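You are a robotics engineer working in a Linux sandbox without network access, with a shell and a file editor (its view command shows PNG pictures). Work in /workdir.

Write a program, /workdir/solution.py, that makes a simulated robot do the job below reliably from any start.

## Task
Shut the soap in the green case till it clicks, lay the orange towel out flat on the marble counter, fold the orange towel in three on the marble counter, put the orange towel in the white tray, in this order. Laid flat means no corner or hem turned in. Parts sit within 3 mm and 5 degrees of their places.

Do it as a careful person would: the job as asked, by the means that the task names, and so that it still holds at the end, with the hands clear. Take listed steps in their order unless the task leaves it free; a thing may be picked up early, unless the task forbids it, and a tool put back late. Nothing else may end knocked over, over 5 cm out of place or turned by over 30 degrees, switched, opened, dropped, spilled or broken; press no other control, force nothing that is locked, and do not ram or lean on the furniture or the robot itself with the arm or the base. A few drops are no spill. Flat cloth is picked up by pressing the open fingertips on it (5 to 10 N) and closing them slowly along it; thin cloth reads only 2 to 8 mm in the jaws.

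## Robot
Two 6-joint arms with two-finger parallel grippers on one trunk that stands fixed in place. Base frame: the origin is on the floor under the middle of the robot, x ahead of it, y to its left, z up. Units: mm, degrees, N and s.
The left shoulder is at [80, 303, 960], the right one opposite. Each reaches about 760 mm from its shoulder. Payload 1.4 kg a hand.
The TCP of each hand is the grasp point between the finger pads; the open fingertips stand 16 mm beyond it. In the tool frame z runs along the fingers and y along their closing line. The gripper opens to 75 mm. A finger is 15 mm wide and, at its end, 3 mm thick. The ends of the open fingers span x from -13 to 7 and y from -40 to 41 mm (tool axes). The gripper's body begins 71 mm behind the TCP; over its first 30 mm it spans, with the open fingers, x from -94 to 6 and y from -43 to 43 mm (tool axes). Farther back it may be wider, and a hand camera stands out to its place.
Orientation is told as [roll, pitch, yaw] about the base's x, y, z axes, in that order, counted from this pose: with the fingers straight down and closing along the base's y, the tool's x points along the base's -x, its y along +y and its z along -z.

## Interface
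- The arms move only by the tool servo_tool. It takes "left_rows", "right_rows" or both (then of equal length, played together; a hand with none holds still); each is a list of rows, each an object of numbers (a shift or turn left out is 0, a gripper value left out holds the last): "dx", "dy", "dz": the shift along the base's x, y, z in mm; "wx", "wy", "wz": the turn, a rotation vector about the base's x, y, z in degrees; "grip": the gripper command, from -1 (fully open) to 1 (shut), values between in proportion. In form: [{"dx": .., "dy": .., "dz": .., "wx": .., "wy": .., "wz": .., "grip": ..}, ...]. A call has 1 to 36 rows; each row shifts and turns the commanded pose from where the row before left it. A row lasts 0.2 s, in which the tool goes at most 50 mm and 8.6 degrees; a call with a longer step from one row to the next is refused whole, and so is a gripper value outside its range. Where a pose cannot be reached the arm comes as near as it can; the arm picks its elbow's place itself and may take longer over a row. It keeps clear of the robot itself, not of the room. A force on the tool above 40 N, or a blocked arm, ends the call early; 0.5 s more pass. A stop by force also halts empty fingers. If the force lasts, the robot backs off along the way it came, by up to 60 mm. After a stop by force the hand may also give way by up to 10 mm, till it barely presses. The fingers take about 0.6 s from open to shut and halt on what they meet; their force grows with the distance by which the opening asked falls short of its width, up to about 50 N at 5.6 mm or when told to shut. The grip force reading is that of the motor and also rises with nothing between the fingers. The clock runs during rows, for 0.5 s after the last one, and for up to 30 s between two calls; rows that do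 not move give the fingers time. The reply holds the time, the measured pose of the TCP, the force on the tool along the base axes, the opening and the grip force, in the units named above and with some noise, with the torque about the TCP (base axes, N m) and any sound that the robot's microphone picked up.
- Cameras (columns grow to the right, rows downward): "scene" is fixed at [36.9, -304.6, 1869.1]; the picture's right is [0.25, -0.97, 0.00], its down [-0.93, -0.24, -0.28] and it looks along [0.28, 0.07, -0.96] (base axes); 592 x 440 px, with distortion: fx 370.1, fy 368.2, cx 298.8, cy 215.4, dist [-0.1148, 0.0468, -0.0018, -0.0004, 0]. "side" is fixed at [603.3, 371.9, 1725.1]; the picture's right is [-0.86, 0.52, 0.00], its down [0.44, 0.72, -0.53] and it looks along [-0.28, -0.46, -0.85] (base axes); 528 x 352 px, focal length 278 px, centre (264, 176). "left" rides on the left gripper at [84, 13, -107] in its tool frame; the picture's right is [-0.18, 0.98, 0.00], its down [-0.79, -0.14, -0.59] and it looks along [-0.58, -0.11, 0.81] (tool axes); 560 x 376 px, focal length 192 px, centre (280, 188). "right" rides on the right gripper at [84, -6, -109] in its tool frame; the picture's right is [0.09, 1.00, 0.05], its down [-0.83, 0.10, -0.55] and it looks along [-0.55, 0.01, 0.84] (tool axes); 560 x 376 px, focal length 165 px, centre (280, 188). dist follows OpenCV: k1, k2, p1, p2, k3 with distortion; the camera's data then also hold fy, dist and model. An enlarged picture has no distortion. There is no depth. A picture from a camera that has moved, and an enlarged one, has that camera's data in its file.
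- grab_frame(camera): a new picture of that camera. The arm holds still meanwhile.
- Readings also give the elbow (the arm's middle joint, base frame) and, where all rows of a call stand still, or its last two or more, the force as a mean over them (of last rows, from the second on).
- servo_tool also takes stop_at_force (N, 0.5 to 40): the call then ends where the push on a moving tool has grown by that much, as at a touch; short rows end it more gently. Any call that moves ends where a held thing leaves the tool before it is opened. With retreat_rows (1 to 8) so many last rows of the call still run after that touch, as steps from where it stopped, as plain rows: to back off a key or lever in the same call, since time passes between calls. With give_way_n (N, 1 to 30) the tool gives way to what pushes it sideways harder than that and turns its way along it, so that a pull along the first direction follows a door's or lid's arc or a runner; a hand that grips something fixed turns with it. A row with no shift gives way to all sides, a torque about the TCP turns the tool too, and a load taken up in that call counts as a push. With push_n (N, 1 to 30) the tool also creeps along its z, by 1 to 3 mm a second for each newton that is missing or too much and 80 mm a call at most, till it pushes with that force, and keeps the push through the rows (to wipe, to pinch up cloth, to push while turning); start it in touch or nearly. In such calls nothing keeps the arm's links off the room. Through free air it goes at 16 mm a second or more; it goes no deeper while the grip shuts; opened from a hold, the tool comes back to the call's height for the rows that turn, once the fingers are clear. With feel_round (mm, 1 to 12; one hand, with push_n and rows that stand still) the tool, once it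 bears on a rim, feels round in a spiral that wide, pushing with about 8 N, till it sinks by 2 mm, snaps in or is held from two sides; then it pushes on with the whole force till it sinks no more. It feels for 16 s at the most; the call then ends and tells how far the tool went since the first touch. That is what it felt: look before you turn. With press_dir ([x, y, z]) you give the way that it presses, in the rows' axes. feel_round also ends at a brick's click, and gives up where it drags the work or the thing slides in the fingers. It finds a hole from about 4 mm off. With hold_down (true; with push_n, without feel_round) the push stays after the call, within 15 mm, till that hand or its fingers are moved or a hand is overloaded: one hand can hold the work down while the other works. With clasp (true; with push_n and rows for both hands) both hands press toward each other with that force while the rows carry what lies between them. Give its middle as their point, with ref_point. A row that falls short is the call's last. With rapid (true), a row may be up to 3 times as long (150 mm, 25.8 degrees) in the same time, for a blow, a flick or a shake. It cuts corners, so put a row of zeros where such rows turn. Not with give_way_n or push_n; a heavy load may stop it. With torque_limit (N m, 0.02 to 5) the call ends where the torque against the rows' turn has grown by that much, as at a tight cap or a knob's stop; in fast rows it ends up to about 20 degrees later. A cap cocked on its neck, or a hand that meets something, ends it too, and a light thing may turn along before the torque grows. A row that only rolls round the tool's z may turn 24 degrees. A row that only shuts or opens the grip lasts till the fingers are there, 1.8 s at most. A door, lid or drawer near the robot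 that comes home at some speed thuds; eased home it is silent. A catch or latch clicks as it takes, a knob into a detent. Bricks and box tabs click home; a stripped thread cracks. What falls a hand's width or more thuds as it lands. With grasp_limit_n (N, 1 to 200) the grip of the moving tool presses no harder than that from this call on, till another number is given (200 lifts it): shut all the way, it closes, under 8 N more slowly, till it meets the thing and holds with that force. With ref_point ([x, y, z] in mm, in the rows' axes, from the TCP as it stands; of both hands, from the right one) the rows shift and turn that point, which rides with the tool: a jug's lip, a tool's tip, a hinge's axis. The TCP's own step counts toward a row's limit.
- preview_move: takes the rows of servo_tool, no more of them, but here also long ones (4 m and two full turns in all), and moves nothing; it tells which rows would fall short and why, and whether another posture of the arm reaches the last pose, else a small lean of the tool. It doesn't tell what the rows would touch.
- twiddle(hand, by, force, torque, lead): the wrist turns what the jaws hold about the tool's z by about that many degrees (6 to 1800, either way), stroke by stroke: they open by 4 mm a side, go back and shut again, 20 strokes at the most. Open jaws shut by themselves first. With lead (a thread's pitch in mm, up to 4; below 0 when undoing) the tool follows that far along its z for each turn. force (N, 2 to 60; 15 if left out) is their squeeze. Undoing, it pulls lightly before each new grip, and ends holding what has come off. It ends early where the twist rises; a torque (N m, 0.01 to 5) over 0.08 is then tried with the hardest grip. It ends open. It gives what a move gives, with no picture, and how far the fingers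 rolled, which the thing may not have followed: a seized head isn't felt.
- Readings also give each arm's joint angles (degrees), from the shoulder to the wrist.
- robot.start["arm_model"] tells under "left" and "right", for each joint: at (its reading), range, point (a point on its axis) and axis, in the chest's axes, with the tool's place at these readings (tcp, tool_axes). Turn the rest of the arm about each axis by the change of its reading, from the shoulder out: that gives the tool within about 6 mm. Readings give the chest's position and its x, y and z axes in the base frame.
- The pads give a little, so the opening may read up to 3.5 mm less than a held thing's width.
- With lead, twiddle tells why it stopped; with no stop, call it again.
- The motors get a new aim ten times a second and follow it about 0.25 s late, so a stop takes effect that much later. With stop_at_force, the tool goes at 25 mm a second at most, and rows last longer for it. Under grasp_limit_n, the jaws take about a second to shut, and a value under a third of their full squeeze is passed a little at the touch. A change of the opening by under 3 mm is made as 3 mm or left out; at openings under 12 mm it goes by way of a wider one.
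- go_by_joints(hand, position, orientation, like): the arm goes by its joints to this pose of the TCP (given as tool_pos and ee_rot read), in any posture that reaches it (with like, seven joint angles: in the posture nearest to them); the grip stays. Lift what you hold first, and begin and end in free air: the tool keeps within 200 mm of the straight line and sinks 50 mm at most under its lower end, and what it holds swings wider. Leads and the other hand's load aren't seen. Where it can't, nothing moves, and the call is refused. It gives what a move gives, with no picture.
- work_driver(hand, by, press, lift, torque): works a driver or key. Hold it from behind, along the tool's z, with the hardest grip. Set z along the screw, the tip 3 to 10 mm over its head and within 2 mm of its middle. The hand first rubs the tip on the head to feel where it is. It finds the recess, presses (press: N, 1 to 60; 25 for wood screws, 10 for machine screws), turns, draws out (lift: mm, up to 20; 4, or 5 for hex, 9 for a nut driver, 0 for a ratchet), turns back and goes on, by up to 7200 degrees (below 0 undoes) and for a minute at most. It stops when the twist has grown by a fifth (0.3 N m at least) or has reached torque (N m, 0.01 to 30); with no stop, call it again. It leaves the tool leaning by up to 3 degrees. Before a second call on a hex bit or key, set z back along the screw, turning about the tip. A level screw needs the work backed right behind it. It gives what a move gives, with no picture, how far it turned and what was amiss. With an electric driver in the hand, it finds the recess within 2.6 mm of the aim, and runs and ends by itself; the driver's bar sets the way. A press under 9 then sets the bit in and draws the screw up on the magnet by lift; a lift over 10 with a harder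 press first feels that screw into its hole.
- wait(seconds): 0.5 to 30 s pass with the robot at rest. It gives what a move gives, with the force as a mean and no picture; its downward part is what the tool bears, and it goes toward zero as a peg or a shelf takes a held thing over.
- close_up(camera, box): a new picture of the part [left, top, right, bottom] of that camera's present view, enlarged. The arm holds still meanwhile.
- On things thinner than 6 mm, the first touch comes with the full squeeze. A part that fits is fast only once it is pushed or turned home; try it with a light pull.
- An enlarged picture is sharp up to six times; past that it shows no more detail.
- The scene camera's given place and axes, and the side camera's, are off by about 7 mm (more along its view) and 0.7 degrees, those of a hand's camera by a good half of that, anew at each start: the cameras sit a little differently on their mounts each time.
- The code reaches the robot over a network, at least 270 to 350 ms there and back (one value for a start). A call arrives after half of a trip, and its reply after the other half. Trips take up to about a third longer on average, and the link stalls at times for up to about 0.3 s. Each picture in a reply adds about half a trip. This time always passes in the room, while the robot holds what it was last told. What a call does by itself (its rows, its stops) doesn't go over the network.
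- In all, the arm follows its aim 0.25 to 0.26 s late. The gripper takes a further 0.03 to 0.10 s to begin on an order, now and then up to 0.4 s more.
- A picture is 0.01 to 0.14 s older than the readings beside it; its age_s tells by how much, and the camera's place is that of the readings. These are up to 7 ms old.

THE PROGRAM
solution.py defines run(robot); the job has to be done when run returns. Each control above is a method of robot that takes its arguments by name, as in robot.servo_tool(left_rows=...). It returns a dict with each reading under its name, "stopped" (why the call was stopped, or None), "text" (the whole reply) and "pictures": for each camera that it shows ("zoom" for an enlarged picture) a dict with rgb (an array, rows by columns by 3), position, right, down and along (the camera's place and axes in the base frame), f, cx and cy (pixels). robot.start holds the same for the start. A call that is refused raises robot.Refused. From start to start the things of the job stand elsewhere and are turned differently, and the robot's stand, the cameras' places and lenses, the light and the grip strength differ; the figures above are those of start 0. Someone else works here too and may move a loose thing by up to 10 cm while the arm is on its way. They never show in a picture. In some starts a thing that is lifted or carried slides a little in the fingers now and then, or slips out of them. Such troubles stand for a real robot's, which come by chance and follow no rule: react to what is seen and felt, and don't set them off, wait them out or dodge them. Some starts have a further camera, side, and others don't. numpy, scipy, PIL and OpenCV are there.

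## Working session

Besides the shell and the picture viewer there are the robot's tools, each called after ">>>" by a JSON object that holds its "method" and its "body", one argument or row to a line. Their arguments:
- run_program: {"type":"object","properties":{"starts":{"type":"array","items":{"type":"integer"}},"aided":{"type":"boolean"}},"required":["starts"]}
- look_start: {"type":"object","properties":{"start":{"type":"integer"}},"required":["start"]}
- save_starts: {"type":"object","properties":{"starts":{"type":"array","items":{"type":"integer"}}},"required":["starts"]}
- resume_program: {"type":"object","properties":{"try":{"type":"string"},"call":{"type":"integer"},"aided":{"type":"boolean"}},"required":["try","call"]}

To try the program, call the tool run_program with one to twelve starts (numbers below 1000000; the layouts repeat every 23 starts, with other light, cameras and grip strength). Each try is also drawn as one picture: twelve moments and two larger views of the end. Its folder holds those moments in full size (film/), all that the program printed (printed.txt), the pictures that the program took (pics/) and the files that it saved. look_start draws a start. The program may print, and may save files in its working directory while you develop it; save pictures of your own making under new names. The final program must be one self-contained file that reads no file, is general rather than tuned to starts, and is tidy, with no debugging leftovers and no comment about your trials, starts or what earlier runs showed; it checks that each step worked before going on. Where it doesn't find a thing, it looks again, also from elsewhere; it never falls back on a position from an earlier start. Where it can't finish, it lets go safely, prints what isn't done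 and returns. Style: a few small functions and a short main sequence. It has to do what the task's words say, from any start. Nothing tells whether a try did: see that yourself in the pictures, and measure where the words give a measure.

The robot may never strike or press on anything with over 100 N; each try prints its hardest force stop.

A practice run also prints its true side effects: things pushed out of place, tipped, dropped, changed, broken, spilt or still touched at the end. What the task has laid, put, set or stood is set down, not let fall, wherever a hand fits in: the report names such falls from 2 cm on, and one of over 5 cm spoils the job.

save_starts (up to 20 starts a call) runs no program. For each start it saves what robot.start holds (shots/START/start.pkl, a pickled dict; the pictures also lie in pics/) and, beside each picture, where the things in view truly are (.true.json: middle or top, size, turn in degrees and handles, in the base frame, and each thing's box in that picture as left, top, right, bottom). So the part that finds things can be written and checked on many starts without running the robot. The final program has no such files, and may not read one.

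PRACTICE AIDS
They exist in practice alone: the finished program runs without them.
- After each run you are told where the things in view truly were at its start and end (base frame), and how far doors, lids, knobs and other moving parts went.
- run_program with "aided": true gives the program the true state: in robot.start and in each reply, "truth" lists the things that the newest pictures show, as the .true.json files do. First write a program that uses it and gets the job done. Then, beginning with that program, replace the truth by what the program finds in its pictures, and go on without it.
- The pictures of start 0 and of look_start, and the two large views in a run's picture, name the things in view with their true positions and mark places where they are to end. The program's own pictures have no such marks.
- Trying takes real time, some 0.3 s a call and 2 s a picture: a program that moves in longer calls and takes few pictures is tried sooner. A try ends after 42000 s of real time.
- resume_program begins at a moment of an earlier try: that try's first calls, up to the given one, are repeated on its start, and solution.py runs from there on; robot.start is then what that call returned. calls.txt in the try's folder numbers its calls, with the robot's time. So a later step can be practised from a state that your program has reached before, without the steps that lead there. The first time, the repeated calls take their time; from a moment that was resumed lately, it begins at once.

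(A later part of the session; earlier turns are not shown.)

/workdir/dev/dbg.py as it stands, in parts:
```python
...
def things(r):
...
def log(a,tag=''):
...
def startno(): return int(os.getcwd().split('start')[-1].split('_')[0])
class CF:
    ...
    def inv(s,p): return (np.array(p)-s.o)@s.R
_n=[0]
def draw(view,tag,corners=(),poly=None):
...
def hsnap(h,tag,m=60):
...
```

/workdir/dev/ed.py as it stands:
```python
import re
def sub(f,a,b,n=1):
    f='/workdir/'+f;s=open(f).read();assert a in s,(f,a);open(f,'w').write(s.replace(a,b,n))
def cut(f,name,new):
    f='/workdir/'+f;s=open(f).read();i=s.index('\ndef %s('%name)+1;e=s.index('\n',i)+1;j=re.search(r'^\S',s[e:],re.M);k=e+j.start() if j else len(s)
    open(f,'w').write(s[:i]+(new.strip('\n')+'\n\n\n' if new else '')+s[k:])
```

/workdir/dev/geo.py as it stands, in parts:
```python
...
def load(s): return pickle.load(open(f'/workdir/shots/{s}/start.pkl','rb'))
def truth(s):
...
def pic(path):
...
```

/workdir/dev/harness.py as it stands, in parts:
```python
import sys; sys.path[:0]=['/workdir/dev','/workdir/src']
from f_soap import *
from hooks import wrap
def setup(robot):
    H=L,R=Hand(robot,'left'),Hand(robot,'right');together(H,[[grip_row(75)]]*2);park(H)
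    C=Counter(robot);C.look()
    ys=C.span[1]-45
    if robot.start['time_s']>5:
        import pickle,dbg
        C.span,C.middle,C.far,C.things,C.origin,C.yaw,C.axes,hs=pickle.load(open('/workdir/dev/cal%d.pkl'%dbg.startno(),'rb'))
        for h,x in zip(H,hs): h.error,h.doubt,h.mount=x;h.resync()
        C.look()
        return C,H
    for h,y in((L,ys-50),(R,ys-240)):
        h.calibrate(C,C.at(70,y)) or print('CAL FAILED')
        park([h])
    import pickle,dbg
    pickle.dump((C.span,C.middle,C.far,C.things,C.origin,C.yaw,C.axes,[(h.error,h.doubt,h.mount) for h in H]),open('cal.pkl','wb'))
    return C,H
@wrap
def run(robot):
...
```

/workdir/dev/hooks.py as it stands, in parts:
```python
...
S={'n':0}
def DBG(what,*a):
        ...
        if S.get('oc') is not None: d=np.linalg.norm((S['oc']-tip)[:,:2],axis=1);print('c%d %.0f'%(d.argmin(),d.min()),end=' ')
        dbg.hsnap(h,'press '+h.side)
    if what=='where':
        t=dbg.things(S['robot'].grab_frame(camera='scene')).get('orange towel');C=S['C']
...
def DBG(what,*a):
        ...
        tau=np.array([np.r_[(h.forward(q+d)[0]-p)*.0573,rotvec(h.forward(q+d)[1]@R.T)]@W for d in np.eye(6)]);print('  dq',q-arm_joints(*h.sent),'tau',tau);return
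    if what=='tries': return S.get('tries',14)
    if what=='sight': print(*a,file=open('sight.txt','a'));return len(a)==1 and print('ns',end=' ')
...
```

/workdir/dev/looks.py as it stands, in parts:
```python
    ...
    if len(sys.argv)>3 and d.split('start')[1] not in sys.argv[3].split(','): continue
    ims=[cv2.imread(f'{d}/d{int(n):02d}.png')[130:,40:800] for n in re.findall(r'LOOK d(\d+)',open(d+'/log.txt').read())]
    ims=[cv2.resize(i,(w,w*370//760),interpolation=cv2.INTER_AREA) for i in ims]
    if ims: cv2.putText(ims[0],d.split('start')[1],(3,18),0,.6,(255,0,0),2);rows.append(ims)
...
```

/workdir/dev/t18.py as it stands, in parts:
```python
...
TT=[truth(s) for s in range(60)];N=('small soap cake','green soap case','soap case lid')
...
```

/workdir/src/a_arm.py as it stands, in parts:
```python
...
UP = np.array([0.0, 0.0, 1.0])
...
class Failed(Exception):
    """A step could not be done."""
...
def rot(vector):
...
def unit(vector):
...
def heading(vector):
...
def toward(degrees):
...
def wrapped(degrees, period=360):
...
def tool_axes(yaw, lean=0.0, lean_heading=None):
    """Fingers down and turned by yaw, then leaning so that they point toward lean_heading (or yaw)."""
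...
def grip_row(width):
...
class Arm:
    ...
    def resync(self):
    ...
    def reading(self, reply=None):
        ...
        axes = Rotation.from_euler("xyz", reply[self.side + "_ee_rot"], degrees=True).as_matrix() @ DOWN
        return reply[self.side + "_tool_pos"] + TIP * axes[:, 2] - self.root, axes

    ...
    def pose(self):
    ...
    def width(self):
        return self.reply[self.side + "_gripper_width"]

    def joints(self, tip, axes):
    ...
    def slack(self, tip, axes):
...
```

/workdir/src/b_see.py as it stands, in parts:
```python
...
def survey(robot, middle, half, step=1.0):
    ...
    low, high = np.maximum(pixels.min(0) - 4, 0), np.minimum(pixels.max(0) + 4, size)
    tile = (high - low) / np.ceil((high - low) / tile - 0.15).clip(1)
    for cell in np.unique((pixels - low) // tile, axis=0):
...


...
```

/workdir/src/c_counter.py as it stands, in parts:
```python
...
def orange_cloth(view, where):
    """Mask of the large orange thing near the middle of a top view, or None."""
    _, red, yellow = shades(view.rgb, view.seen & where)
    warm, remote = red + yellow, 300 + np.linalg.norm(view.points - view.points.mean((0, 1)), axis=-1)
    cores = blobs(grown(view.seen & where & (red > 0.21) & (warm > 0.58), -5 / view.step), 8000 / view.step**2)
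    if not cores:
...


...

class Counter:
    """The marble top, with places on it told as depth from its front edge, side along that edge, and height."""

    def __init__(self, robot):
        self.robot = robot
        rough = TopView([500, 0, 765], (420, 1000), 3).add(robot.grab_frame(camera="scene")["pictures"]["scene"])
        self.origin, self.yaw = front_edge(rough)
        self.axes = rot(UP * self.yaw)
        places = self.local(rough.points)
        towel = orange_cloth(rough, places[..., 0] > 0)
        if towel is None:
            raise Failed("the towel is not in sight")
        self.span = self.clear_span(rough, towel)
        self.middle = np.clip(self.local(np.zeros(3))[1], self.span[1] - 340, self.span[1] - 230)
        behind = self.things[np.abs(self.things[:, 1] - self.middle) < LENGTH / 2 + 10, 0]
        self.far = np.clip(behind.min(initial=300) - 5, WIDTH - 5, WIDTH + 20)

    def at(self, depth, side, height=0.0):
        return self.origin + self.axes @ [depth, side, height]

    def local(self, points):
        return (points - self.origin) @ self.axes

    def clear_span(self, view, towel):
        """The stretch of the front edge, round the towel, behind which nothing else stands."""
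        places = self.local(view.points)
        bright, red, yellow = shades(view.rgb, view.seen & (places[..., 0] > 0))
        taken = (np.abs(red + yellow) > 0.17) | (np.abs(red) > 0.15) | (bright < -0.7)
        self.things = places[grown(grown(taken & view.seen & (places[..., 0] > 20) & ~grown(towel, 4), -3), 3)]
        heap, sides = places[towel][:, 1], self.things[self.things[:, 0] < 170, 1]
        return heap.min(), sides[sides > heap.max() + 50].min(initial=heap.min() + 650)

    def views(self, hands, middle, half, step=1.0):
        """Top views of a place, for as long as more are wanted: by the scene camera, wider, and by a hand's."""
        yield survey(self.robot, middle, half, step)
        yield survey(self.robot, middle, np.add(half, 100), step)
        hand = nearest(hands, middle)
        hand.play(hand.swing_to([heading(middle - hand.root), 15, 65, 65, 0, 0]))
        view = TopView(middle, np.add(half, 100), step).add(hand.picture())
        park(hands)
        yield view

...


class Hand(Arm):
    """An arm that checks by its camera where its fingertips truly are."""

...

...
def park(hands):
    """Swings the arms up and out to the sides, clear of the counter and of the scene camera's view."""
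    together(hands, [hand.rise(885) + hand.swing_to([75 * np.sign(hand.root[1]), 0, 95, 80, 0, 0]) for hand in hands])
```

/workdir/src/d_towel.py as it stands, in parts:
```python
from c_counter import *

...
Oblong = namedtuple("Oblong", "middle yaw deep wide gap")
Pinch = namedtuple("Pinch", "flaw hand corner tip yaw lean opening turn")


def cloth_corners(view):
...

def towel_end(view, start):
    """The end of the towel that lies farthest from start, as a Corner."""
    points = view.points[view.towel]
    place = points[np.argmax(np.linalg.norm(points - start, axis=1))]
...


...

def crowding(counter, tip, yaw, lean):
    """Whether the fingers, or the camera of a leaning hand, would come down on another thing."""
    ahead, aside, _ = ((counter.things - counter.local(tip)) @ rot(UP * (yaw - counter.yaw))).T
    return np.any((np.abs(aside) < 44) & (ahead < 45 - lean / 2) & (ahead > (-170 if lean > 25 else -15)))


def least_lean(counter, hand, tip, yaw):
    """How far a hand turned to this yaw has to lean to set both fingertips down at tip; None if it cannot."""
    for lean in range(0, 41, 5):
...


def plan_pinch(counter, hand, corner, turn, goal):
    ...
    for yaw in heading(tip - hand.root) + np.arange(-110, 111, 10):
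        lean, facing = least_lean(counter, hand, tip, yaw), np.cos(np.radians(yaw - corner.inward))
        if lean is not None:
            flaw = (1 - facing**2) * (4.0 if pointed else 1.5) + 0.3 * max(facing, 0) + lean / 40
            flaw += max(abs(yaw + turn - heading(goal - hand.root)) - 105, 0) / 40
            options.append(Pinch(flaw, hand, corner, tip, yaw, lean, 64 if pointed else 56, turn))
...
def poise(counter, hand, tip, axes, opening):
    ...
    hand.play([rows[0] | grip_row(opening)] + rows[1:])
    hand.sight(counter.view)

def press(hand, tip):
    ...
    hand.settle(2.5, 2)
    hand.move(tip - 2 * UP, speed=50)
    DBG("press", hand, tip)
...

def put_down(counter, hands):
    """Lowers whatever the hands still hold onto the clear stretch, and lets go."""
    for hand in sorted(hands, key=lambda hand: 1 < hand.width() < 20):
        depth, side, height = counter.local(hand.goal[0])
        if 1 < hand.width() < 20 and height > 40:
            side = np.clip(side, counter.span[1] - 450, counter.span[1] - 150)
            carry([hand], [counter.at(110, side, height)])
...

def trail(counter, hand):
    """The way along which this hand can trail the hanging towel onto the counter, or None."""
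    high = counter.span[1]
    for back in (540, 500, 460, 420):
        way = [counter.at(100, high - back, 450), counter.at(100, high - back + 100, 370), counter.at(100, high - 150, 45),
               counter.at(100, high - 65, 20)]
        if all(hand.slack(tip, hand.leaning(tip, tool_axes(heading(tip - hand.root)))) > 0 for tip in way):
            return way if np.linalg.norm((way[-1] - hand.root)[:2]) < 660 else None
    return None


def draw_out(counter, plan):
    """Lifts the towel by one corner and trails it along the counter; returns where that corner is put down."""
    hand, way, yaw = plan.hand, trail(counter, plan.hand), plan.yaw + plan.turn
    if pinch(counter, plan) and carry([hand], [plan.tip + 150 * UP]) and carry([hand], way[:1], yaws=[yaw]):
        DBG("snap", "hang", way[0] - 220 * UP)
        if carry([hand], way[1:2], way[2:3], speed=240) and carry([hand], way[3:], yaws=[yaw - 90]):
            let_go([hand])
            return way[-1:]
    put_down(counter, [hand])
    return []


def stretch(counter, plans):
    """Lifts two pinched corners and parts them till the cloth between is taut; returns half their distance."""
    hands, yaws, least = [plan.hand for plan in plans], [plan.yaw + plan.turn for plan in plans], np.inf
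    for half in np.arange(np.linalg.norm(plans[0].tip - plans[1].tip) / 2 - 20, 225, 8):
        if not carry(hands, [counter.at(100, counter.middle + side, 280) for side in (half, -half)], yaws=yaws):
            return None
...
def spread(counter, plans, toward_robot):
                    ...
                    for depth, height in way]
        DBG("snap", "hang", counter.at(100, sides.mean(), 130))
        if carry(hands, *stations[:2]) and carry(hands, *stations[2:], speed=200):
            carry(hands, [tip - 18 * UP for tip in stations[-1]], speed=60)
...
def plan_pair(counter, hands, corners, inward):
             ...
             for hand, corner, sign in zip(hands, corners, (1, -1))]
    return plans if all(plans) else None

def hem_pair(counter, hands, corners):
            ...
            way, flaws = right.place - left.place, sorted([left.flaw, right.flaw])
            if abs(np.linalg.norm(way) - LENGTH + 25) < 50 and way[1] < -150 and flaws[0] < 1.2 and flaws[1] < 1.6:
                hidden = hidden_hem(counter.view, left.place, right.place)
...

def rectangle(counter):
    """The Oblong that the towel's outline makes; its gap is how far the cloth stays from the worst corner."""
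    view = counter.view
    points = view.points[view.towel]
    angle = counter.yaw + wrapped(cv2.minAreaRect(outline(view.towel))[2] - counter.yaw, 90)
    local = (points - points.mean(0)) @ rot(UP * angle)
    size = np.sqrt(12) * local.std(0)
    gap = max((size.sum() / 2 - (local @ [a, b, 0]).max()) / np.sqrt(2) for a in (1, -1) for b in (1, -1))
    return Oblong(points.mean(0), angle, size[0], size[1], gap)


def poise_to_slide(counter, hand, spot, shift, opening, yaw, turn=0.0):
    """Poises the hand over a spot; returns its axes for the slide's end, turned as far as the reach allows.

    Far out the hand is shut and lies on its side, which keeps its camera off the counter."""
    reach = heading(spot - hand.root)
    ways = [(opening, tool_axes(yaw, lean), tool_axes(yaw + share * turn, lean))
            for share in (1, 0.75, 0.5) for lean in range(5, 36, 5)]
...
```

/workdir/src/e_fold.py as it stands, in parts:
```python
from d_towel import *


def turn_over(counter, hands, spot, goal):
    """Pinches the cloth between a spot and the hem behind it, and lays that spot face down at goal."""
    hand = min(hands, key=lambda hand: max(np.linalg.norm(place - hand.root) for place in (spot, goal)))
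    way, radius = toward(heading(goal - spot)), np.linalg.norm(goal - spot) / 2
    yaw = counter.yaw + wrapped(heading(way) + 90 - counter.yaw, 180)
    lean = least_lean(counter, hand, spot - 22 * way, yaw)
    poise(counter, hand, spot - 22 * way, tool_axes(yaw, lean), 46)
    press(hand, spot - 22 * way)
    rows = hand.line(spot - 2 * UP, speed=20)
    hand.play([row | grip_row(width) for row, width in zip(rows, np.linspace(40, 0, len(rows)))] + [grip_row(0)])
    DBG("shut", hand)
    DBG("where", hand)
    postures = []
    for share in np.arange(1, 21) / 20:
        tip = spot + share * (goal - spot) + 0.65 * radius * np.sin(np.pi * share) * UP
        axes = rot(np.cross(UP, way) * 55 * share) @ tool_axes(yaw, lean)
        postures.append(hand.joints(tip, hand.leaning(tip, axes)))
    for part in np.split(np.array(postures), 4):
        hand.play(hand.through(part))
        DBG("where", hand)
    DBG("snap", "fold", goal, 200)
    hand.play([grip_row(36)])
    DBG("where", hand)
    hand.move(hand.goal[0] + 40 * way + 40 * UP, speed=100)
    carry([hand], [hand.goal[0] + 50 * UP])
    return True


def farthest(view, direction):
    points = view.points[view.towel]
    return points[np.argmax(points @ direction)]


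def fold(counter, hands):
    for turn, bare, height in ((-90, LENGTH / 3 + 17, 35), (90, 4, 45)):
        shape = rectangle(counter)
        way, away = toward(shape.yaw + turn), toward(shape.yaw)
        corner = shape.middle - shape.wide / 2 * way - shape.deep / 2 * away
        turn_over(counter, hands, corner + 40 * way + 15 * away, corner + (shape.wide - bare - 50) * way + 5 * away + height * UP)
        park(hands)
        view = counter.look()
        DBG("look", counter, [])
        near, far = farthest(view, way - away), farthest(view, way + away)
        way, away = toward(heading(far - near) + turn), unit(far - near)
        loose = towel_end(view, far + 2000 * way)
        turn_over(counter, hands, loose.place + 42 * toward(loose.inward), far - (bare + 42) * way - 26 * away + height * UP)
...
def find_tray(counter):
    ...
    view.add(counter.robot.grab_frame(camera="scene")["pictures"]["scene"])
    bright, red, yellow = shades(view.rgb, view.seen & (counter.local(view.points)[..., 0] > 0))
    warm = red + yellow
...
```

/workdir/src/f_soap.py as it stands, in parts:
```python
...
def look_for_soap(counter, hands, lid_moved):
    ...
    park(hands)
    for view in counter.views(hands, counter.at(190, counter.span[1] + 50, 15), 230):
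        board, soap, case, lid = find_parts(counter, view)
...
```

View /workdir/v/a.png

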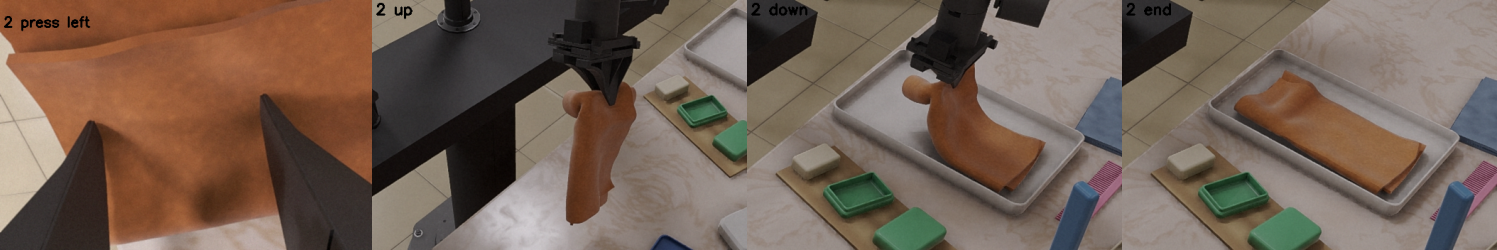

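```bash
cd /workdir/dev && cat > t27.py <<'E'
import sys,glob,pickle; sys.path[:0]=['/workdir/dev','/workdir/src']
from f_soap import *
def loadlook(f):
    rgb,o,co,yaw,t=pickle.load(open(f,'rb'));h=np.array(rgb.shape[1::-1])/2
    v=TopView(o+np.r_[h,0],h,1.);v.rgb=rgb.astype('f4');v.seen=rgb.any(-1)
    C=Counter.__new__(Counter);C.origin,C.yaw,C.axes,C.view=co,yaw,rot(UP*yaw),v;v.towel=orange_cloth(v,C.local(v.points)[...,0]>0);return C,t
if __name__=='__main__':
  for f in sorted(glob.glob('/workdir/runs/0[123]*/look*.pkl')):
    try: t=pickle.load(open(f,'rb'))[4]
    except Exception: continue
    if not t or t['lies_open']<.8: continue
    C,t=loadlook(f);v=C.view;s=rectangle(C);w=np.float32(grown(v.towel,-6));tone=np.log(v.rgb[...,1]+6)
    a,b=(blur(tone*w,g)/(blur(w,g)+1e-3) for g in (2.5,14))
    print(f[14:],t['lies_open'],int(t['top_z']-np.median(np.array(t['own_corners'])[:,2])),np.round(s[2:]),'%.3f'%(s.deep*s.wide/93600),'%.3f'%np.percentile(np.abs(a-b)[w>0],99.5))
E
python t27.py; python - <<'E'
from t18 import *
o=[]
for i in range(23):
    class R:
        start=load(i)
        def grab_frame(camera): return R.start
    T=TT[i];A=dbg.CF(T);t=T.get('tablet counting tray') or TT[i+23].get('tablet counting tray')
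    if 'tablet counting tray' not in T: A=dbg.CF(TT[i+23])
    if not t: continue
    P=np.array([A.inv(np.array(t['centre'])+rot(UP*t['yaw'])@(np.array(t['size'])*[a,b,0]/2)) for a in(1,-1) for b in(1,-1)]);k=P[:,0].argmin();o.append((int(P[k,0]+157),int(P[k,1]),i))
print(sorted(o),t['size'])
E
```

```text
026_start13/look04.pkl 0.96 14 [243. 386.   4.] 1.001 0.124
028_start12/look03.pkl 0.89 18 [224. 392.   4.] 0.936 0.345
028_start12/look04.pkl 0.93 32 [242. 375.  19.] 0.969 0.252
028_start12/look05.pkl 0.98 38 [246. 384.  15.] 1.009 0.160
028_start13/look07.pkl 0.93 15 [239. 374.   5.] 0.957 0.157
029_start13/look03.pkl 0.9 25 [226. 386.   7.] 0.930 0.232
029_start13/look04.pkl 0.97 13 [247. 379.   6.] 0.997 0.043
029_start2/look04.pkl 0.9 25 [230. 387.   4.] 0.950 0.213
029_start2/look05.pkl 0.96 4 [246. 384.   7.] 1.010 0.061
029_start5/look05.pkl 0.96 24 [236. 392.  17.] 0.987 0.058
031_start2/look01.pkl 0.96 4 [246. 384.   7.] 1.010 0.060
032_start2/look01.pkl 0.96 4 [246. 384.   7.] 1.010 0.060
[(203, -376, 10), (212, -416, 13), (215, -393, 1), (216, -340, 5), (222, -340, 22), (225, -409, 11), (225, -326, 17), (228, -322, 8), (244, -314, 19), (246, -443, 16), (250, -311, 2), (251, -284, 20), (254, -446, 14), (255, -446, 4), (256, -446, 0), (256, -446, 12), (257, -295, 18), (259, -294, 3), (260, -451, 21), (260, -304, 15), (264, -296, 7), (268, -295, 9)] [150.0, 90.0, 10.0]
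```

```bash
cd /workdir/dev && cp -r ../src ../src_bak1 && python - <<'E'
from ed import *
F='src/c_counter.py'
s=open('/workdir/'+F).read()
i,j=s.index('class Counter:'),s.index('class Hand(Arm)')
s=s[:i]+'''class Counter:
    """The marble top, with places on it told as depth from its front edge, side along that edge, and height."""

    def __init__(self, robot, hands):
        self.robot, self.hands = robot, hands
        park(hands)
        self.origin, self.yaw = front_edge(self.overview())
        self.axes = rot(UP * self.yaw)
        self.find_room()
        self.chart = survey(robot, self.at(170, self.end - 320), (250, 440))
        depth, side, _ = np.moveaxis(self.local(self.chart.points), -1, 0)
        self.chart.pattern = veins(self.chart)[0] * (depth > 20) * (side > self.end - 580)

    def at(self, depth, side, height=0.0):
        return self.origin + self.axes @ [depth, side, height]

    def local(self, points):
        return (points - self.origin) @ self.axes

    def behind_edge(self, view):
        return view.seen & (self.local(view.points)[..., 0] > 0)

    def overview(self):
        return TopView([500, 0, 765], (420, 1000), 3).add(self.robot.grab_frame(camera="scene")["pictures"]["scene"])

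    def views(self, middle, half, step=1.0):
        """Top views of a place, for as long as more are wanted: by the scene camera, wider, and by a hand's."""
        yield survey(self.robot, middle, half, step)
        yield survey(self.robot, middle, np.add(half, 100), step)
        hand = nearest(self.hands, middle)
        hand.play(hand.swing_to([heading(middle - hand.root), 15, 65, 65, 0, 0]))
        view = TopView(middle, np.add(half, 100), step).add(hand.picture())
        park(self.hands)
        yield view

    def look(self):
        """Takes the hands away and returns a fresh top view of the towel, with its mask and its points."""
        park(self.hands)
        rough = self.overview()
        towel = orange_cloth(rough, self.behind_edge(rough))
        for view in self.views(self.at(150, -300) if towel is None else rough.points[towel].mean(0), (220, 300)):
            view.towel = orange_cloth(view, self.behind_edge(view))
            if view.towel is not None:
                self.view, view.cloth = view, view.points[view.towel]
                return view
        raise Failed("the towel is not in sight")

    def find_room(self):
        """Notes the things round the towel, and the left end, the middle and the far side of the room they leave."""
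        close, view = self.look(), self.overview()
        places, (bright, red, yellow) = self.local(view.points), shades(view.rgb, self.behind_edge(view))
        taken = (np.abs(red + yellow) > 0.17) | (np.abs(red) > 0.15) | (bright < -0.7)
        taken &= view.seen & (places[..., 0] > 20) & ~grown(sample(np.uint8(close.towel), close.pixel(view.points)) > 0, 4)
        taken = grown(grown(taken, -3), 3)
        self.things, self.green = places[taken], red[taken] < -0.15
        heap, sides = self.local(close.cloth)[:, 1], self.things[self.things[:, 0] < 170, 1]
        self.end = sides[sides > heap.max() + 50].min(initial=heap.min() + 650)
        self.middle = np.clip(self.local(np.zeros(3))[1], self.end - 340, self.end - 230)
        behind = self.things[np.abs(self.things[:, 1] - self.middle) < LENGTH / 2 + 10, 0]
        self.far = np.clip(behind.min(initial=300) - 3, WIDTH - 8, WIDTH + 18)


'''+s[j:]
s=s.replace("shades(view.rgb, view.seen & where)","shades(view.rgb, where)").replace("grown(view.seen & where &","grown(where &")
s=s.replace('''    together(hands, [hand.rise(885) + hand.swing_to([75 * np.sign(hand.root[1]), 0, 95, 80, 0, 0]) for hand in hands])''','''    rows = [hand.rise(885) + hand.swing_to([75 * np.sign(hand.root[1]), 0, 95, 80, 0, 0]) for hand in hands]
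    if max(map(len, rows)) > 1:
        together(hands, rows)''')
open('/workdir/'+F,'w').write(s)
for f in 'c_counter d_towel e_fold f_soap'.split():
    p=f'/workdir/src/{f}.py';s=open(p).read().replace('sight(counter.view)','sight(counter.chart)').replace('counter.span[1]','counter.end').replace('counter.views(hands, ','counter.views(').replace('view.seen & (counter.local(view.points)[..., 0] > 0)','counter.behind_edge(view)')
    if f!='c_counter': s=s.replace('view.points[view.towel]','view.cloth')
    open(p,'w').write(s)
F='src/d_towel.py'
cut(F,'towel_end','''
def farthest(view, direction):
    return view.cloth[np.argmax(view.cloth @ direction)]


def towel_end(view, place, flaw=1.5):
    """The end of the towel at this place of its outline, as a Corner."""
    near = view.cloth[np.linalg.norm(view.cloth - place, axis=1) < 55]
    return Corner(flaw, place, heading(near.mean(0) - place), 360 * len(near) * view.step**2 / (np.pi * 55**2))


def towel_ends(view):
    """The left and the right end of a towel that lies drawn out."""
    left = farthest(view, toward(90))
    right = view.cloth[np.argmax(np.linalg.norm(view.cloth - left, axis=1))]
    return towel_end(view, left), towel_end(view, right)
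''')
cut(F,'crowding','''
def crowding(counter, tip, yaw, lean):
    """Whether a finger would miss the counter or meet another thing, or a leaning hand's camera the soap case."""
    place, axes = counter.local(tip), rot(UP * (yaw - counter.yaw))
    ahead, aside, _ = ((counter.things - place) @ axes).T
    behind = np.where(counter.green & (lean > 25), 170, 15)
    return place[0] < 3 + 22 * abs(axes[0, 1]) or np.any((np.abs(aside) < 44) & (-behind < ahead) & (ahead < 40 - lean / 2))
''')
cut(F,'least_lean','''
def least_lean(hand, tip, yaw):
    """How far a hand turned to this yaw has to lean to set both fingertips down at tip; infinite if it cannot."""
    for lean in range(0, 41, 5):
        if min(hand.slack(tip + UP * rise, tool_axes(yaw, lean)) for rise in (-10, 50)) > 2:
            return lean
    return np.inf
''')
sub(F,"least_lean(counter, hand, tip, yaw), np.cos","least_lean(hand, tip, yaw), np.cos")
sub(F,'''        if lean is not None:
            flaw = (1 - facing**2) * (4.0 if pointed else 1.5) + 0.3 * max(facing, 0) + lean / 40
''','''        if lean < np.inf:
            flaw = (1 - facing**2) * (4.0 if pointed else 1.5) + 0.3 * max(facing, 0) + lean / 40
            flaw += CROWDED * crowding(counter, tip, yaw, lean)
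''')
sub(F,'lean opening turn")\n','lean opening turn")\nCROWDED = 50                                 # the flaw of a pinch that is only made for want of any other\n')
sub(F,"return plans if all(plans) else None","return plans if all(plan and plan.flaw < CROWDED for plan in plans) else None")
sub(F,"hand.move(tip - 2 * UP, speed=50)","hand.move(tip - 5 * UP, speed=50)")
cut(F,'put_down','')
cut(F,'trail','''
def trail(counter, hand):
    """The way along which this hand can best trail the hanging towel onto the counter."""
    depth, side, _ = counter.local(hand.root)
    start = max(counter.end - 540, side - np.sqrt(max(690**2 - (100 - depth)**2, 0)))
    stop = min(counter.end - 65, side + np.sqrt(max(650**2 - (100 - depth)**2, 0)))
    return [counter.at(100, start + share * (stop - start), height)
            for share, height in ((0, 450), (0.22, 370), (0.82, 45), (1, 20))]


def trail_down(counter, hand, yaw):
    """Lifts the towel that the hand holds till it hangs free, and trails it onto the counter."""
    way = trail(counter, hand)
    laid = (carry([hand], way[:1], yaws=[yaw]) and carry([hand], way[1:2], way[2:3], speed=240)
            and carry([hand], way[3:], yaws=[yaw - 90]))
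    let_go([hand])
    return way[-1:] if laid else []


def put_down(counter, hands):
    """Lays the towel down if a hand still holds it, and frees the hands; returns where that hand lets go."""
    holder = next((hand for hand in hands[::-1] if 2 < hand.width() < 25 and counter.local(hand.goal[0])[2] > 60), None)
    for hand in hands:
        if hand is not holder:
            let_go([hand])
            park([hand])
    return trail_down(counter, holder, holder.yaw()) if holder else []
''')
cut(F,'draw_out','''
def draw_out(counter, hands, corners):
    """Lifts the towel by the best of these corners and trails it along the counter; returns where that is put down."""
    options = []
    for hand, corner, lap in product(hands, corners, (-360, 0, 360)):
        way = trail(counter, hand)
        plan = plan_pinch(counter, hand, corner, wrapped(counter.yaw - corner.inward) + lap, way[0])
        if plan:
            options.append((corner.flaw + 0.4 * plan.flaw + max(380 - (way[-1] - way[0])[1], 0) / 30, plan))
    if not options:
        raise Failed("the towel is out of reach")
    _, plan = min(options, key=lambda option: option[0])
    if pinch(counter, plan) and carry([plan.hand], [plan.tip + 150 * UP]):
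        return trail_down(counter, plan.hand, plan.yaw + plan.turn)
    return put_down(counter, [plan.hand])
''')
sub(F,"    put_down(counter, hands)\n    return []\n","    return put_down(counter, hands)\n")
sub(F,'''        DBG("snap", "hang", counter.at(100, sides.mean(), 130))\n''','')
sub(F,"abs(np.linalg.norm(way) - LENGTH + 25) < 50","abs(np.linalg.norm(way) - LENGTH + 14) < 38")
cut(F,'rectangle','''
def rectangle(counter):
    """The Oblong that the towel's outline makes; its gap is how far the cloth stays from the worst corner."""
    view, middle = counter.view, counter.view.cloth.mean(0)
    angle = counter.yaw + wrapped(cv2.minAreaRect(outline(view.towel))[2] - counter.yaw, 90)
    local = (view.cloth - middle) @ rot(UP * angle)
    size = np.sqrt(12) * local.std(0)
    gap = max((size.sum() / 2 - (local @ [a, b, 0]).max()) / np.sqrt(2) for a in (1, -1) for b in (1, -1))
    return Oblong(middle, angle, size[0], size[1], gap)


def ripple(view):
    """How strongly ridges shade the towel: about 0.05 where it lies smooth."""
    weight, tone = np.float32(grown(view.towel, -6)), np.log(view.rgb[..., 1] + 6)
    fine, coarse = (blur(tone * weight, sigma) / (blur(weight, sigma) + 1e-3) for sigma in (2.5, 14))
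    return np.percentile(np.abs(fine - coarse)[weight > 0], 99.5)
''')
cut(F,'lay_out','''
def smooth(counter, hands, shape):
    """Slides a hem of the spread towel outward where it is rucked up or overhangs; tells whether there was need."""
    (depths, sides, _), pulls = counter.local(counter.view.cloth).T, []
    for offset, weight in ((0, 1.4), (150, 1), (-150, 1)):
        side = sides.mean() + offset
        near, far = np.percentile(depths[np.abs(sides - side) < 25], [0.5, 99.5])
        lack = max(WIDTH + 3 - (far - near), 0)
        pulls.append((weight, min(counter.far - far, lack + 3 * max(-near, 0)), counter.at(far - 30, side), 1))
        pulls.append((weight * 0.8, min(near + 12, lack), counter.at(near + 35, side), -1))
    _, length, spot, sign = max(pulls, key=lambda pull: pull[0] * pull[1])
    if length > 7:
        hand, shift = nearest(hands, spot), sign * length * toward(shape.yaw)
        DBG("say", "  smooth", sign * length.round())
        slide(hand, spot, shift, poise_to_slide(counter, hand, spot, shift, 50, heading(spot - hand.root)))
    return length > 7


def open_further(counter, hands, held, by_hem):
    """Spreads the towel by a free hem or by its ends, or else draws it out; returns where it was let go."""
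    view, corners = counter.view, cloth_corners(counter.view)
    for tip in held:
        for i in np.flatnonzero([np.linalg.norm(corner.place - tip) < 70 for corner in corners])[:1]:
            corners[i] = corners[i]._replace(flaw=min(corners[i].flaw, 1.5))
    pair, ends = by_hem and hem_pair(counter, hands, corners), towel_ends(view)
    if pair:
        return spread(counter, pair, lies_behind(*[plan.corner for plan in pair]))
    if len(held) == 1:
        pair = np.linalg.norm(ends[0].place - ends[1].place) > 350 and plan_pair(counter, hands, ends, 90)
        if pair:
            return spread(counter, pair, False)
        corners.append(ends[1]._replace(flaw=0))
    corners += [towel_end(view, farthest(view, toward(way)), 5) for way in range(0, 360, 60)]
    return draw_out(counter, hands, [corner for corner in corners
                                     if all(np.linalg.norm(corner.place - tip) > 70 for tip in held)])


def lay_out(counter, hands):
    """Works at the towel until it lies flat."""
    held, strokes, shares = [], 0, [0.0]
    for attempt in range(DBG("tries", 40)):
        view, shape = counter.look(), rectangle(counter)
        share = len(view.cloth) / (LENGTH * WIDTH)
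        DBG("look", counter)
        if share > 0.72 and shape.gap < 25 and shape.wide > LENGTH - 30 and strokes < 4 and smooth(counter, hands, shape):
            strokes += 1
        elif share > 0.96 and shape.gap < 12 and ripple(view) < 0.13 + 0.003 * attempt:
            return
        else:
            gaining = share > 1.1 * shares[-1] or share > 0.8 and len(shares) < 6
            held, strokes = open_further(counter, hands, held, gaining), 0
            shares = shares + [share] if len(held) == 2 else [0.0]
    raise Failed("the towel does not lie flat")
''')
open('/workdir/src/e_fold.py','w').write('''from d_towel import *


# ---------------------------------------------------------------- folding, and the tray

TRAY = np.array([305.0, 205.0, 25.0])


def turn_over(counter, hands, spot, goal):
    """Pinches the cloth between a spot and the hem behind it, and lays that spot face down at goal."""
    way, radius = toward(heading(goal - spot)), np.linalg.norm(goal - spot) / 2
    options = [(least_lean(hand, spot - 22 * way, yaw) + abs(skew) + np.linalg.norm(goal - hand.root) / 10, hand, yaw)
               for hand, skew in product(hands, (0, -15, 15, -30, 30))
               for yaw in [counter.yaw + wrapped(heading(way) + 90 - counter.yaw, 180) + skew]]
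    flaw, hand, yaw = min(options, key=lambda option: option[0])
    if flaw == np.inf:
        return False
    axes, shares = tool_axes(yaw, least_lean(hand, spot - 22 * way, yaw)), np.arange(1, 21) / 20
    poise(counter, hand, spot - 22 * way, axes, 46)
    press(hand, spot - 22 * way)
    rows = hand.line(hand.goal[0] + 22 * way, speed=20)
    hand.play([row | grip_row(width) for row, width in zip(rows, np.linspace(40, 0, len(rows)))] + [grip_row(0)])
    DBG("shut", hand)
    tips = [spot + share * (goal - spot) + 0.65 * radius * np.sin(np.pi * share) * UP for share in shares]
    postures = [hand.joints(tip, hand.leaning(tip, rot(np.cross(UP, way) * 55 * share) @ axes))
                for tip, share in zip(tips, shares)]
    carried = hand.width() > 2.4 and hand.play(hand.through(postures))
    hand.play([grip_row(36)] + hand.line(hand.goal[0] + 40 * way * carried + 40 * UP, speed=100))
    carry([hand], [hand.goal[0] + 50 * UP])
    return carried


def has_thirds(shape, thirds):
    """Whether the towel's outline is a neat oblong of so many thirds of its length."""
    return shape.gap < 16 and abs(shape.deep - WIDTH - 3) < 24 and abs(shape.wide - thirds * LENGTH / 3 - 3) < 25


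def fold_flap(counter, hands, turn, thirds, bare, height):
    """Folds one end of the towel in, corner by corner, till so many thirds are left; tells whether they are.

    The flap goes the way of this turn from the counter's depth, and leaves so much of the towel bare."""
    started = False
    for _ in range(5):
        view, shape = counter.view, rectangle(counter)
        DBG("look", counter)
        if has_thirds(shape, thirds + 1):
            way, away = toward(shape.yaw + turn), toward(shape.yaw)
            corner = shape.middle - shape.wide / 2 * way - shape.deep / 2 * away
            spot = corner + 40 * way + max(15, 8 - counter.local(corner)[0]) * away
            started = turn_over(counter, hands, spot, corner + (shape.wide - bare - 50) * way + 5 * away + height * UP)
        elif started and shape.gap > 25:
            near, far = farthest(view, way - away), farthest(view, way + away)
            way, away = toward(heading(far - near) + turn), unit(far - near)
            loose = towel_end(view, farthest(view, -way))
            turn_over(counter, hands, loose.place + 42 * toward(loose.inward),
                      far - (bare + 42) * way - 26 * away + height * UP)
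        else:
            break
        counter.look()
    return has_thirds(rectangle(counter), thirds)


def fold_in_three(counter, hands):
    return fold_flap(counter, hands, -90, 2, LENGTH / 3 + 17, 35) and fold_flap(counter, hands, 90, 1, 4, 45)


def find_tray(counter):
    """The middle of the tray's floor and the heading of its long side: a plain white oblong with a sharp rim."""
    for view in counter.views(counter.at(190, counter.end + 270, TRAY[2]), 330, 2.5):
        bright, red, yellow = shades(view.rgb, counter.behind_edge(view))
        warm = red + yellow
        veined = blur(np.abs(blur(warm, 0.8) - blur(warm, 3.2)), 1.6)
        plain = (view.seen & (bright > -0.4) & (warm > -0.25)) * np.clip(0.5 - 10 * warm, 0, 1) / (1 + (veined / 0.008)**2)
        covered = grown(sample(np.uint8(counter.view.towel), counter.view.pixel(view.points)) > 0, 4)
        score, middle, yaw = find_oblong(view, np.where(covered, 0.6, plain), TRAY, counter.yaw + np.arange(-30, 31, 1.5))
        DBG("say", "tray", counter.local(middle), yaw, round(score, 3))
        if score > 0.011:
            return view.lowered(middle, counter.origin[2] + TRAY[2]) - (TRAY[2] - 4) * UP, yaw
    raise Failed("the tray is not in sight")


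def plan_stack(hands, shape, goal, goal_yaw):
    """The best Pinch across the near end of the folded towel for laying it at goal, or None."""
    tip, options = shape.middle - 72 * toward(shape.yaw) + 6 * UP, []
    for hand, across, flip in product(hands, (90, -90), (0, 180)):
        yaw, turn = shape.yaw + across, goal_yaw + flip - shape.yaw
        lean = max(least_lean(hand, tip, yaw), least_lean(hand, goal - 62 * toward(goal_yaw + flip), yaw + turn))
        if lean <= 30:
            options.append(Pinch(lean + flip / 10, hand, None, tip, yaw, lean, 70, turn))
    return min(options, key=lambda option: option.flaw, default=None)


def move_stack(counter, plan, shape, goal):
    """Lifts the folded towel by one end, and lays it down at goal from its other end on."""
    hand, away = plan.hand, toward(shape.yaw + plan.turn)
    first, last = (tool_axes(plan.yaw + turn, plan.lean) for turn in (0, plan.turn))

    def go(tip, axes, speed):
        return hand.line(tip, hand.leaning(tip, axes), speed)

    if pinch(counter, plan) and hand.width() > 7:
        rows = go(plan.tip + 50 * toward(shape.yaw) + 110 * UP, first, 150)
        rows += go(plan.tip + 90 * toward(shape.yaw) + 265 * UP, first, 150) + go(goal + 20 * away + 265 * UP, last, 150)
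        for along, height, speed in ((72, 195, 80), (36, 150, 120), (-42, 80, 120), (-62, 30, 60), (-62, 16, 60)):
            rows += go(goal + along * away + height * UP, last, speed)
        if hand.play(rows):
            rows = hand.line(hand.goal[0] - 25 * away, speed=25)
            hand.play([row | grip_row(width) for row, width in zip(rows, np.linspace(25, 72, len(rows)))])
    hand.play([grip_row(72)] + hand.rise(hand.goal[0][2] + 90))


def put_in_tray(counter, hands):
    """Lays the folded towel in the tray; tells whether it lies there, still folded."""
    for _ in range(6):
        shape, (goal, yaw) = rectangle(counter), find_tray(counter)
        DBG("look", counter)
        if not has_thirds(shape._replace(gap=shape.gap - 6), 1):
            break
        if np.all(np.abs((counter.view.cloth - goal) @ rot(UP * yaw)) < TRAY / 2):
            return True
        if not plan_stack(hands, shape, goal, yaw):
            goal, yaw = counter.at(130, counter.end - 85), counter.yaw
        plan = plan_stack(hands, shape, goal, yaw)
        if not plan:
            break
        move_stack(counter, plan, shape, goal)
        counter.look()
    return False
''')
sub('src/b_see.py','''    tile = (high - low)''','''    tile = (high - low)''')
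open('/workdir/src/g_main.py','w').write('''from f_soap import *


# ---------------------------------------------------------------- the job

def calibrate(counter, hand):
    """Calibrates a hand over the nearest bare spot of the marble, or over another if that fails."""
    heap = counter.local(counter.view.cloth)[:, 1].max()
    side = min(max(counter.local(hand.root)[1], heap + 110), counter.end - 95)
    inward = np.sign(heap + counter.end - 2 * side)
    if not any(hand.calibrate(counter, counter.at(depth, side + inward * step)) for depth, step in ((70, 0), (100, 30), (50, 60))):
        raise Failed(f"the {hand.side} hand does not find its bearings")
    park([hand])


def stow_towel(counter, hands):
    """Lays the towel flat, folds it and puts it in the tray, starting over where it comes undone."""
    counter.find_room()
    for _ in range(DBG("rounds", 4)):
        lay_out(counter, hands)
        if fold_in_three(counter, hands) and put_in_tray(counter, hands):
            return
    raise Failed("the towel does not stay folded")
''')
open('/workdir/dev/harness.py','w').write('''import sys; sys.path[:0]=['/workdir/dev','/workdir/src']
from g_main import *
from hooks import wrap,S
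import pickle,dbg
def setup(robot):
    H=Hand(robot,'left'),Hand(robot,'right');together(H,[[grip_row(75)]]*2)
    if robot.start['time_s']>5:
        d,hs=pickle.load(open('/workdir/dev/cal%d.pkl'%dbg.startno(),'rb'));C=Counter.__new__(Counter);C.__dict__.update(d,robot=robot,hands=H)
        for h,x in zip(H,hs): h.error,h.doubt,h.mount=x;h.resync()
        C.look();S['C']=C
        return C,H
    C=S['C']=Counter(robot,H)
    for h in H: calibrate(C,h)
    pickle.dump(({k:v for k,v in C.__dict__.items() if k not in('robot','hands','view')},[(h.error,h.doubt,h.mount) for h in H]),open('cal.pkl','wb'))
    print('room',C.end.round(),C.middle.round(),C.far.round(),'robot',C.local(np.zeros(3)))
    return C,H
@wrap
def run(robot):
    C,H=setup(robot);stow_towel(C,H)
''')
s=open('hooks.py').read()
s=s.replace("    if what=='tries':","""    if what=='rounds': return S.get('rounds',1)
    if what=='look':
        from d_towel import cloth_corners,rectangle,ripple
        C=S['C']=a[0];v=C.view
        if S.get('v') is v: return
        S['v']=v;r=S['robot'].grab_frame(camera='scene');t=dbg.things(r).get('orange towel');S['n']+=1
        dbg.draw(v,'%s'%(t and t['lies_open']),cloth_corners(v));S['oc']=t and np.array(t['own_corners']);s=rectangle(C)
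        print('\\nLOOK d%d'%dbg._n[0],'%ds %.2f %dx%d g%d r%.2f'%(r['time_s'],len(v.cloth)/93600,*s[2:],ripple(v)),*([t['lies_open'],C.local(S['oc']).astype(int).tolist()] if t else []))
        S.setdefault('open',[]).append(round(len(v.cloth)/93600,2))
        pickle.dump((v.rgb.astype('u1'),v.origin,C.origin,C.yaw,t),open('look%02d.pkl'%S['n'],'wb'));return
    if what=='true' and a[1]=='slid' and S.get('v'): return print('slid',a[0].pose()[0]-a[0].goal[0])
    if what=='tries':""")
s=s.replace("        dbg.hsnap(h,'press '+h.side)\n","")
open('hooks.py','w').write(s)
sub('dev/looks.py',"[130:,40:800]","[40:400,20:580]");sub('dev/looks.py',"w*370//760","w*360//560")
E
cp harness.py ../solution.py; sed -n 30,60p t12.py; cat geo.py | head -40
```

```text
    def grab_frame(s,camera): return {'pictures':{'scene':s.c}}
def scenes():
    out={s:load(s)['pictures']['scene'] for s in range(40)}
    for f in sorted(glob.glob('/workdir/runs/0[1-9]*_start*/pics/00[23]_scene.png')):
        if int(f[14:17])>=14 and int(f[14:17]) not in(30,31,32): out[int(f.split('start')[1].split('/')[0])]=dict(pic(f),parked=1)
    return out
if __name__=='__main__':
  for s,c in scenes().items():
    T=truth(s)
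    if 'parked' not in c and s not in(18,21,25,29,31): continue
    try: C=Counter(R(c))
    except Failed as e: print(s,e);continue
    t=time.time();m,y,sc=find_tray(C);tr=T['white trayT'];print(s,'P' if 'parked' in c else '',(m-tr['top']).round(),round(y-tr['yaw']),round(sc,3),end=' | ')
  print(time.time()-t)
import pickle,cv2,numpy as np,json
def load(s): return pickle.load(open(f'/workdir/shots/{s}/start.pkl','rb'))
def truth(s):
    T={}
    for c in ('scene','left','right','side'):
        try: L=json.load(open(f'/workdir/shots/{s}/pics/000_{c}.true.json'))['things']
        except FileNotFoundError: continue
        for t in L: T[t['name']+('T' if 'top' in t else '')]=t
    return T
def project(c,P):
    d=np.asarray(P,float)-c['position']
    z=d@c['along'];x=d@c['right']/z;y=d@c['down']/z
    if 'dist' in c:
        k1,k2,p1,p2,k3=c['dist'];r=x*x+y*y;g=1+k1*r+k2*r*r+k3*r**3
        x,y=x*g+2*p1*x*y+p2*(r+2*x*x),y*g+p1*(r+2*y*y)+2*p2*x*y
    return np.stack([c['f']*x+c['cx'],c.get('fy',c['f'])*y+c['cy']],-1)
def top(c,z,x0,x1,y0,y1,mm):
    X,Y=np.meshgrid(np.arange(x1,x0,-mm),np.arange(y1,y0,-mm),indexing='ij')
    uv=project(c,np.stack([X,Y,X*0+z],-1)).astype('f4')
    return cv2.remap(c['rgb'],uv[...,0]-.5,uv[...,1]-.5,cv2.INTER_CUBIC)
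def pic(path):
    c=json.load(open(path.replace('.png','.json')));c={k:(np.array(v) if isinstance(v,list) else v) for k,v in c.items()};c['rgb']=cv2.imread(path)[...,::-1].copy();return c
```

```bash
cd /workdir/dev && cat > fake.py <<'E'
import sys,glob,time; sys.path[:0]=['/workdir/dev','/workdir/src']
import hooks;hooks.DBG=lambda w,*a:(a[0] if w in('tries','rounds') else print(*a) if w=='say' and V else None)
V=0
from g_main import *
from geo import load,truth,pic
np.set_printoptions(suppress=True,precision=1)
class Fake:
    def __init__(s,n,c): s.start=load(n);s.c=c;s.r=dict(s.start,stopped=None,text='');s.n=0
    def grab_frame(s,camera): return {'pictures':{camera:s.c if camera=='scene' else s.start['pictures'][camera]}}
    def close_up(s,camera,box): return {'pictures':{'zoom':s.grab_frame(camera)['pictures'][camera]}}
    def servo_tool(s,**k):
        s.r=dict(s.r)
        for h in('left','right'):
            for r in k.get(h+'_rows',[]):
                s.r[h+'_tool_pos']=np.add(s.r[h+'_tool_pos'],[r.get('d'+a,0) for a in 'xyz']);s.n+=1
                s.r[h+'_ee_rot']=(Rotation.from_rotvec([r.get('w'+a,0) for a in 'xyz'],degrees=True)*Rotation.from_euler('xyz',s.r[h+'_ee_rot'],degrees=True)).as_euler('xyz',degrees=True)
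                if 'grip' in r: s.r[h+'_gripper_width']=max(8,37.5*(1-r['grip']))
        return s.r
def scenes():
    out={}
    for f in sorted(glob.glob('/workdir/runs/*_start*/pics/00[2-4]_scene.png')):
        if int(f[14:17])>=14 and int(f[14:17]) not in(30,31,32,33,34,35,49,50): out[int(f.split('start')[1].split('/')[0])]=f
    return {s:pic(f) for s,f in out.items()}
def make(s,c):
    R=Fake(s,c);H=Hand(R,'left'),Hand(R,'right');return Counter(R,H),H
if __name__=='__main__':
  for s,c in scenes().items():
    T=truth(s);C,H=make(s,c);m,y=find_tray(C);tr=T['white trayT']
    sh=Oblong(C.at(125,C.middle-10),C.yaw,245,135,5);p=plan_stack(H,sh,m,y);q=p or plan_stack(H,sh,C.at(130,C.end-85),C.yaw);r=p or plan_stack(H,sh._replace(middle=C.at(130,C.end-85)),m,y)
    print(s,(m-tr['top']).round(),round(y-tr['yaw']),round(C.far),*[x and (x.hand.side[0],x.lean,round(x.turn)) for x in ((p,) if p else (q,r))],end=' | ')
  hooks.DBG=None;C.look();print(open_further(C,H,[],True),put_down(C,H))
E
python fake.py
```

```text
1 [11. -1.  7.] -1 232 ('l', 20, -2) | 2 [11. -1.  1.] -2 251 ('l', 0, -2) | 5 [  0. -21.  -1.] 0 232 ('l', 30, -2) | 8 [ 9. 12. -3.] 1 232 ('l', 20, 2) | 11 [0. 6. 9.] 0 232 ('l', 20, 2) | 9 [ 14. -10.  -1.] 0 258 ('l', 30, 0) | 12 [-4.  0.  9.] 0 258 ('l', 25, 2) | 13 [23. -8.  7.] 0 232 ('l', 5, -3) | 14 [-13.  -2.  -4.] 1 232 ('l', 10, 0) | 6 [18.  6.  2.] 0 238 ('l', 30, 2) | 20 [  1. -22.   1.] 0 250 ('l', 25, 0) | 15 [ 19. -17.   0.] 0 258 ('r', 0, 0) None | 22 [-9.  4. -6.] -1 232 ('l', 5, 0) ('l', 0, -4) | 26 [-10. -28.  -3.] 0 253 ('r', 15, 0) ('l', 15, -2) | 27 [10. -8.  1.] -1 253 ('r', 0, 0) ('l', 25, 2) | 19 [-0. 17. -6.] 1 253 ('r', 0, 0) ('l', 0, 0) | 40 [ 2.  1. -9.] 0 232 None None | 45 [ 8. -6.  7.] -1 232 ('r', 0, 0) ('l', 25, -4) | [array([504.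 , -62.8, 785. ])] []
```

```bash
cd /workdir/dev && python - <<'E'
from ed import *
sub('src/e_fold.py','''        lean = max(least_lean(hand, tip, yaw), least_lean(hand, goal - 62 * toward(goal_yaw + flip), yaw + turn))
        if lean <= 30:
''','''        lean, end = least_lean(hand, tip, yaw), goal - 62 * toward(goal_yaw + flip)
        if lean <= 30 and np.linalg.norm(end - hand.root) < 630 and hand.slack(
                end, hand.leaning(end, tool_axes(yaw + turn, lean))) > 0:
''')
E
python fake.py | tr '|' '\n' | sed 's/\[.*\]//' | tr '\n' '|'
```

```text
1  -1 232 ('l', 20, -2) | 2  -2 251 ('l', 0, -2) | 5  0 232 ('l', 30, -2) | 8  1 232 ('l', 20, 2) | 11  0 232 ('l', 20, 2) | 9  0 258 ('l', 30, 0) | 12  0 258 ('l', 25, 2) | 13  0 232 ('l', 5, -3) | 14  1 232 ('l', 10, 0) | 6  0 238 ('l', 30, 2) | 20  0 250 ('l', 25, 0) | 15  0 258 ('r', 0, 0) None | 22  -1 232 ('l', 5, 176) | 26  0 253 ('r', 0, 0) ('l', 15, -2) | 27  -1 253 ('r', 0, 0) ('l', 25, 2) | 19  1 253 ('r', 0, 0) ('l', 0, 0) | 40  0 232 ('r', 0, 0) ('l', 30, -2) | 45  -1 232 ('r', 0, 0) ('l', 25, -4) | |
```

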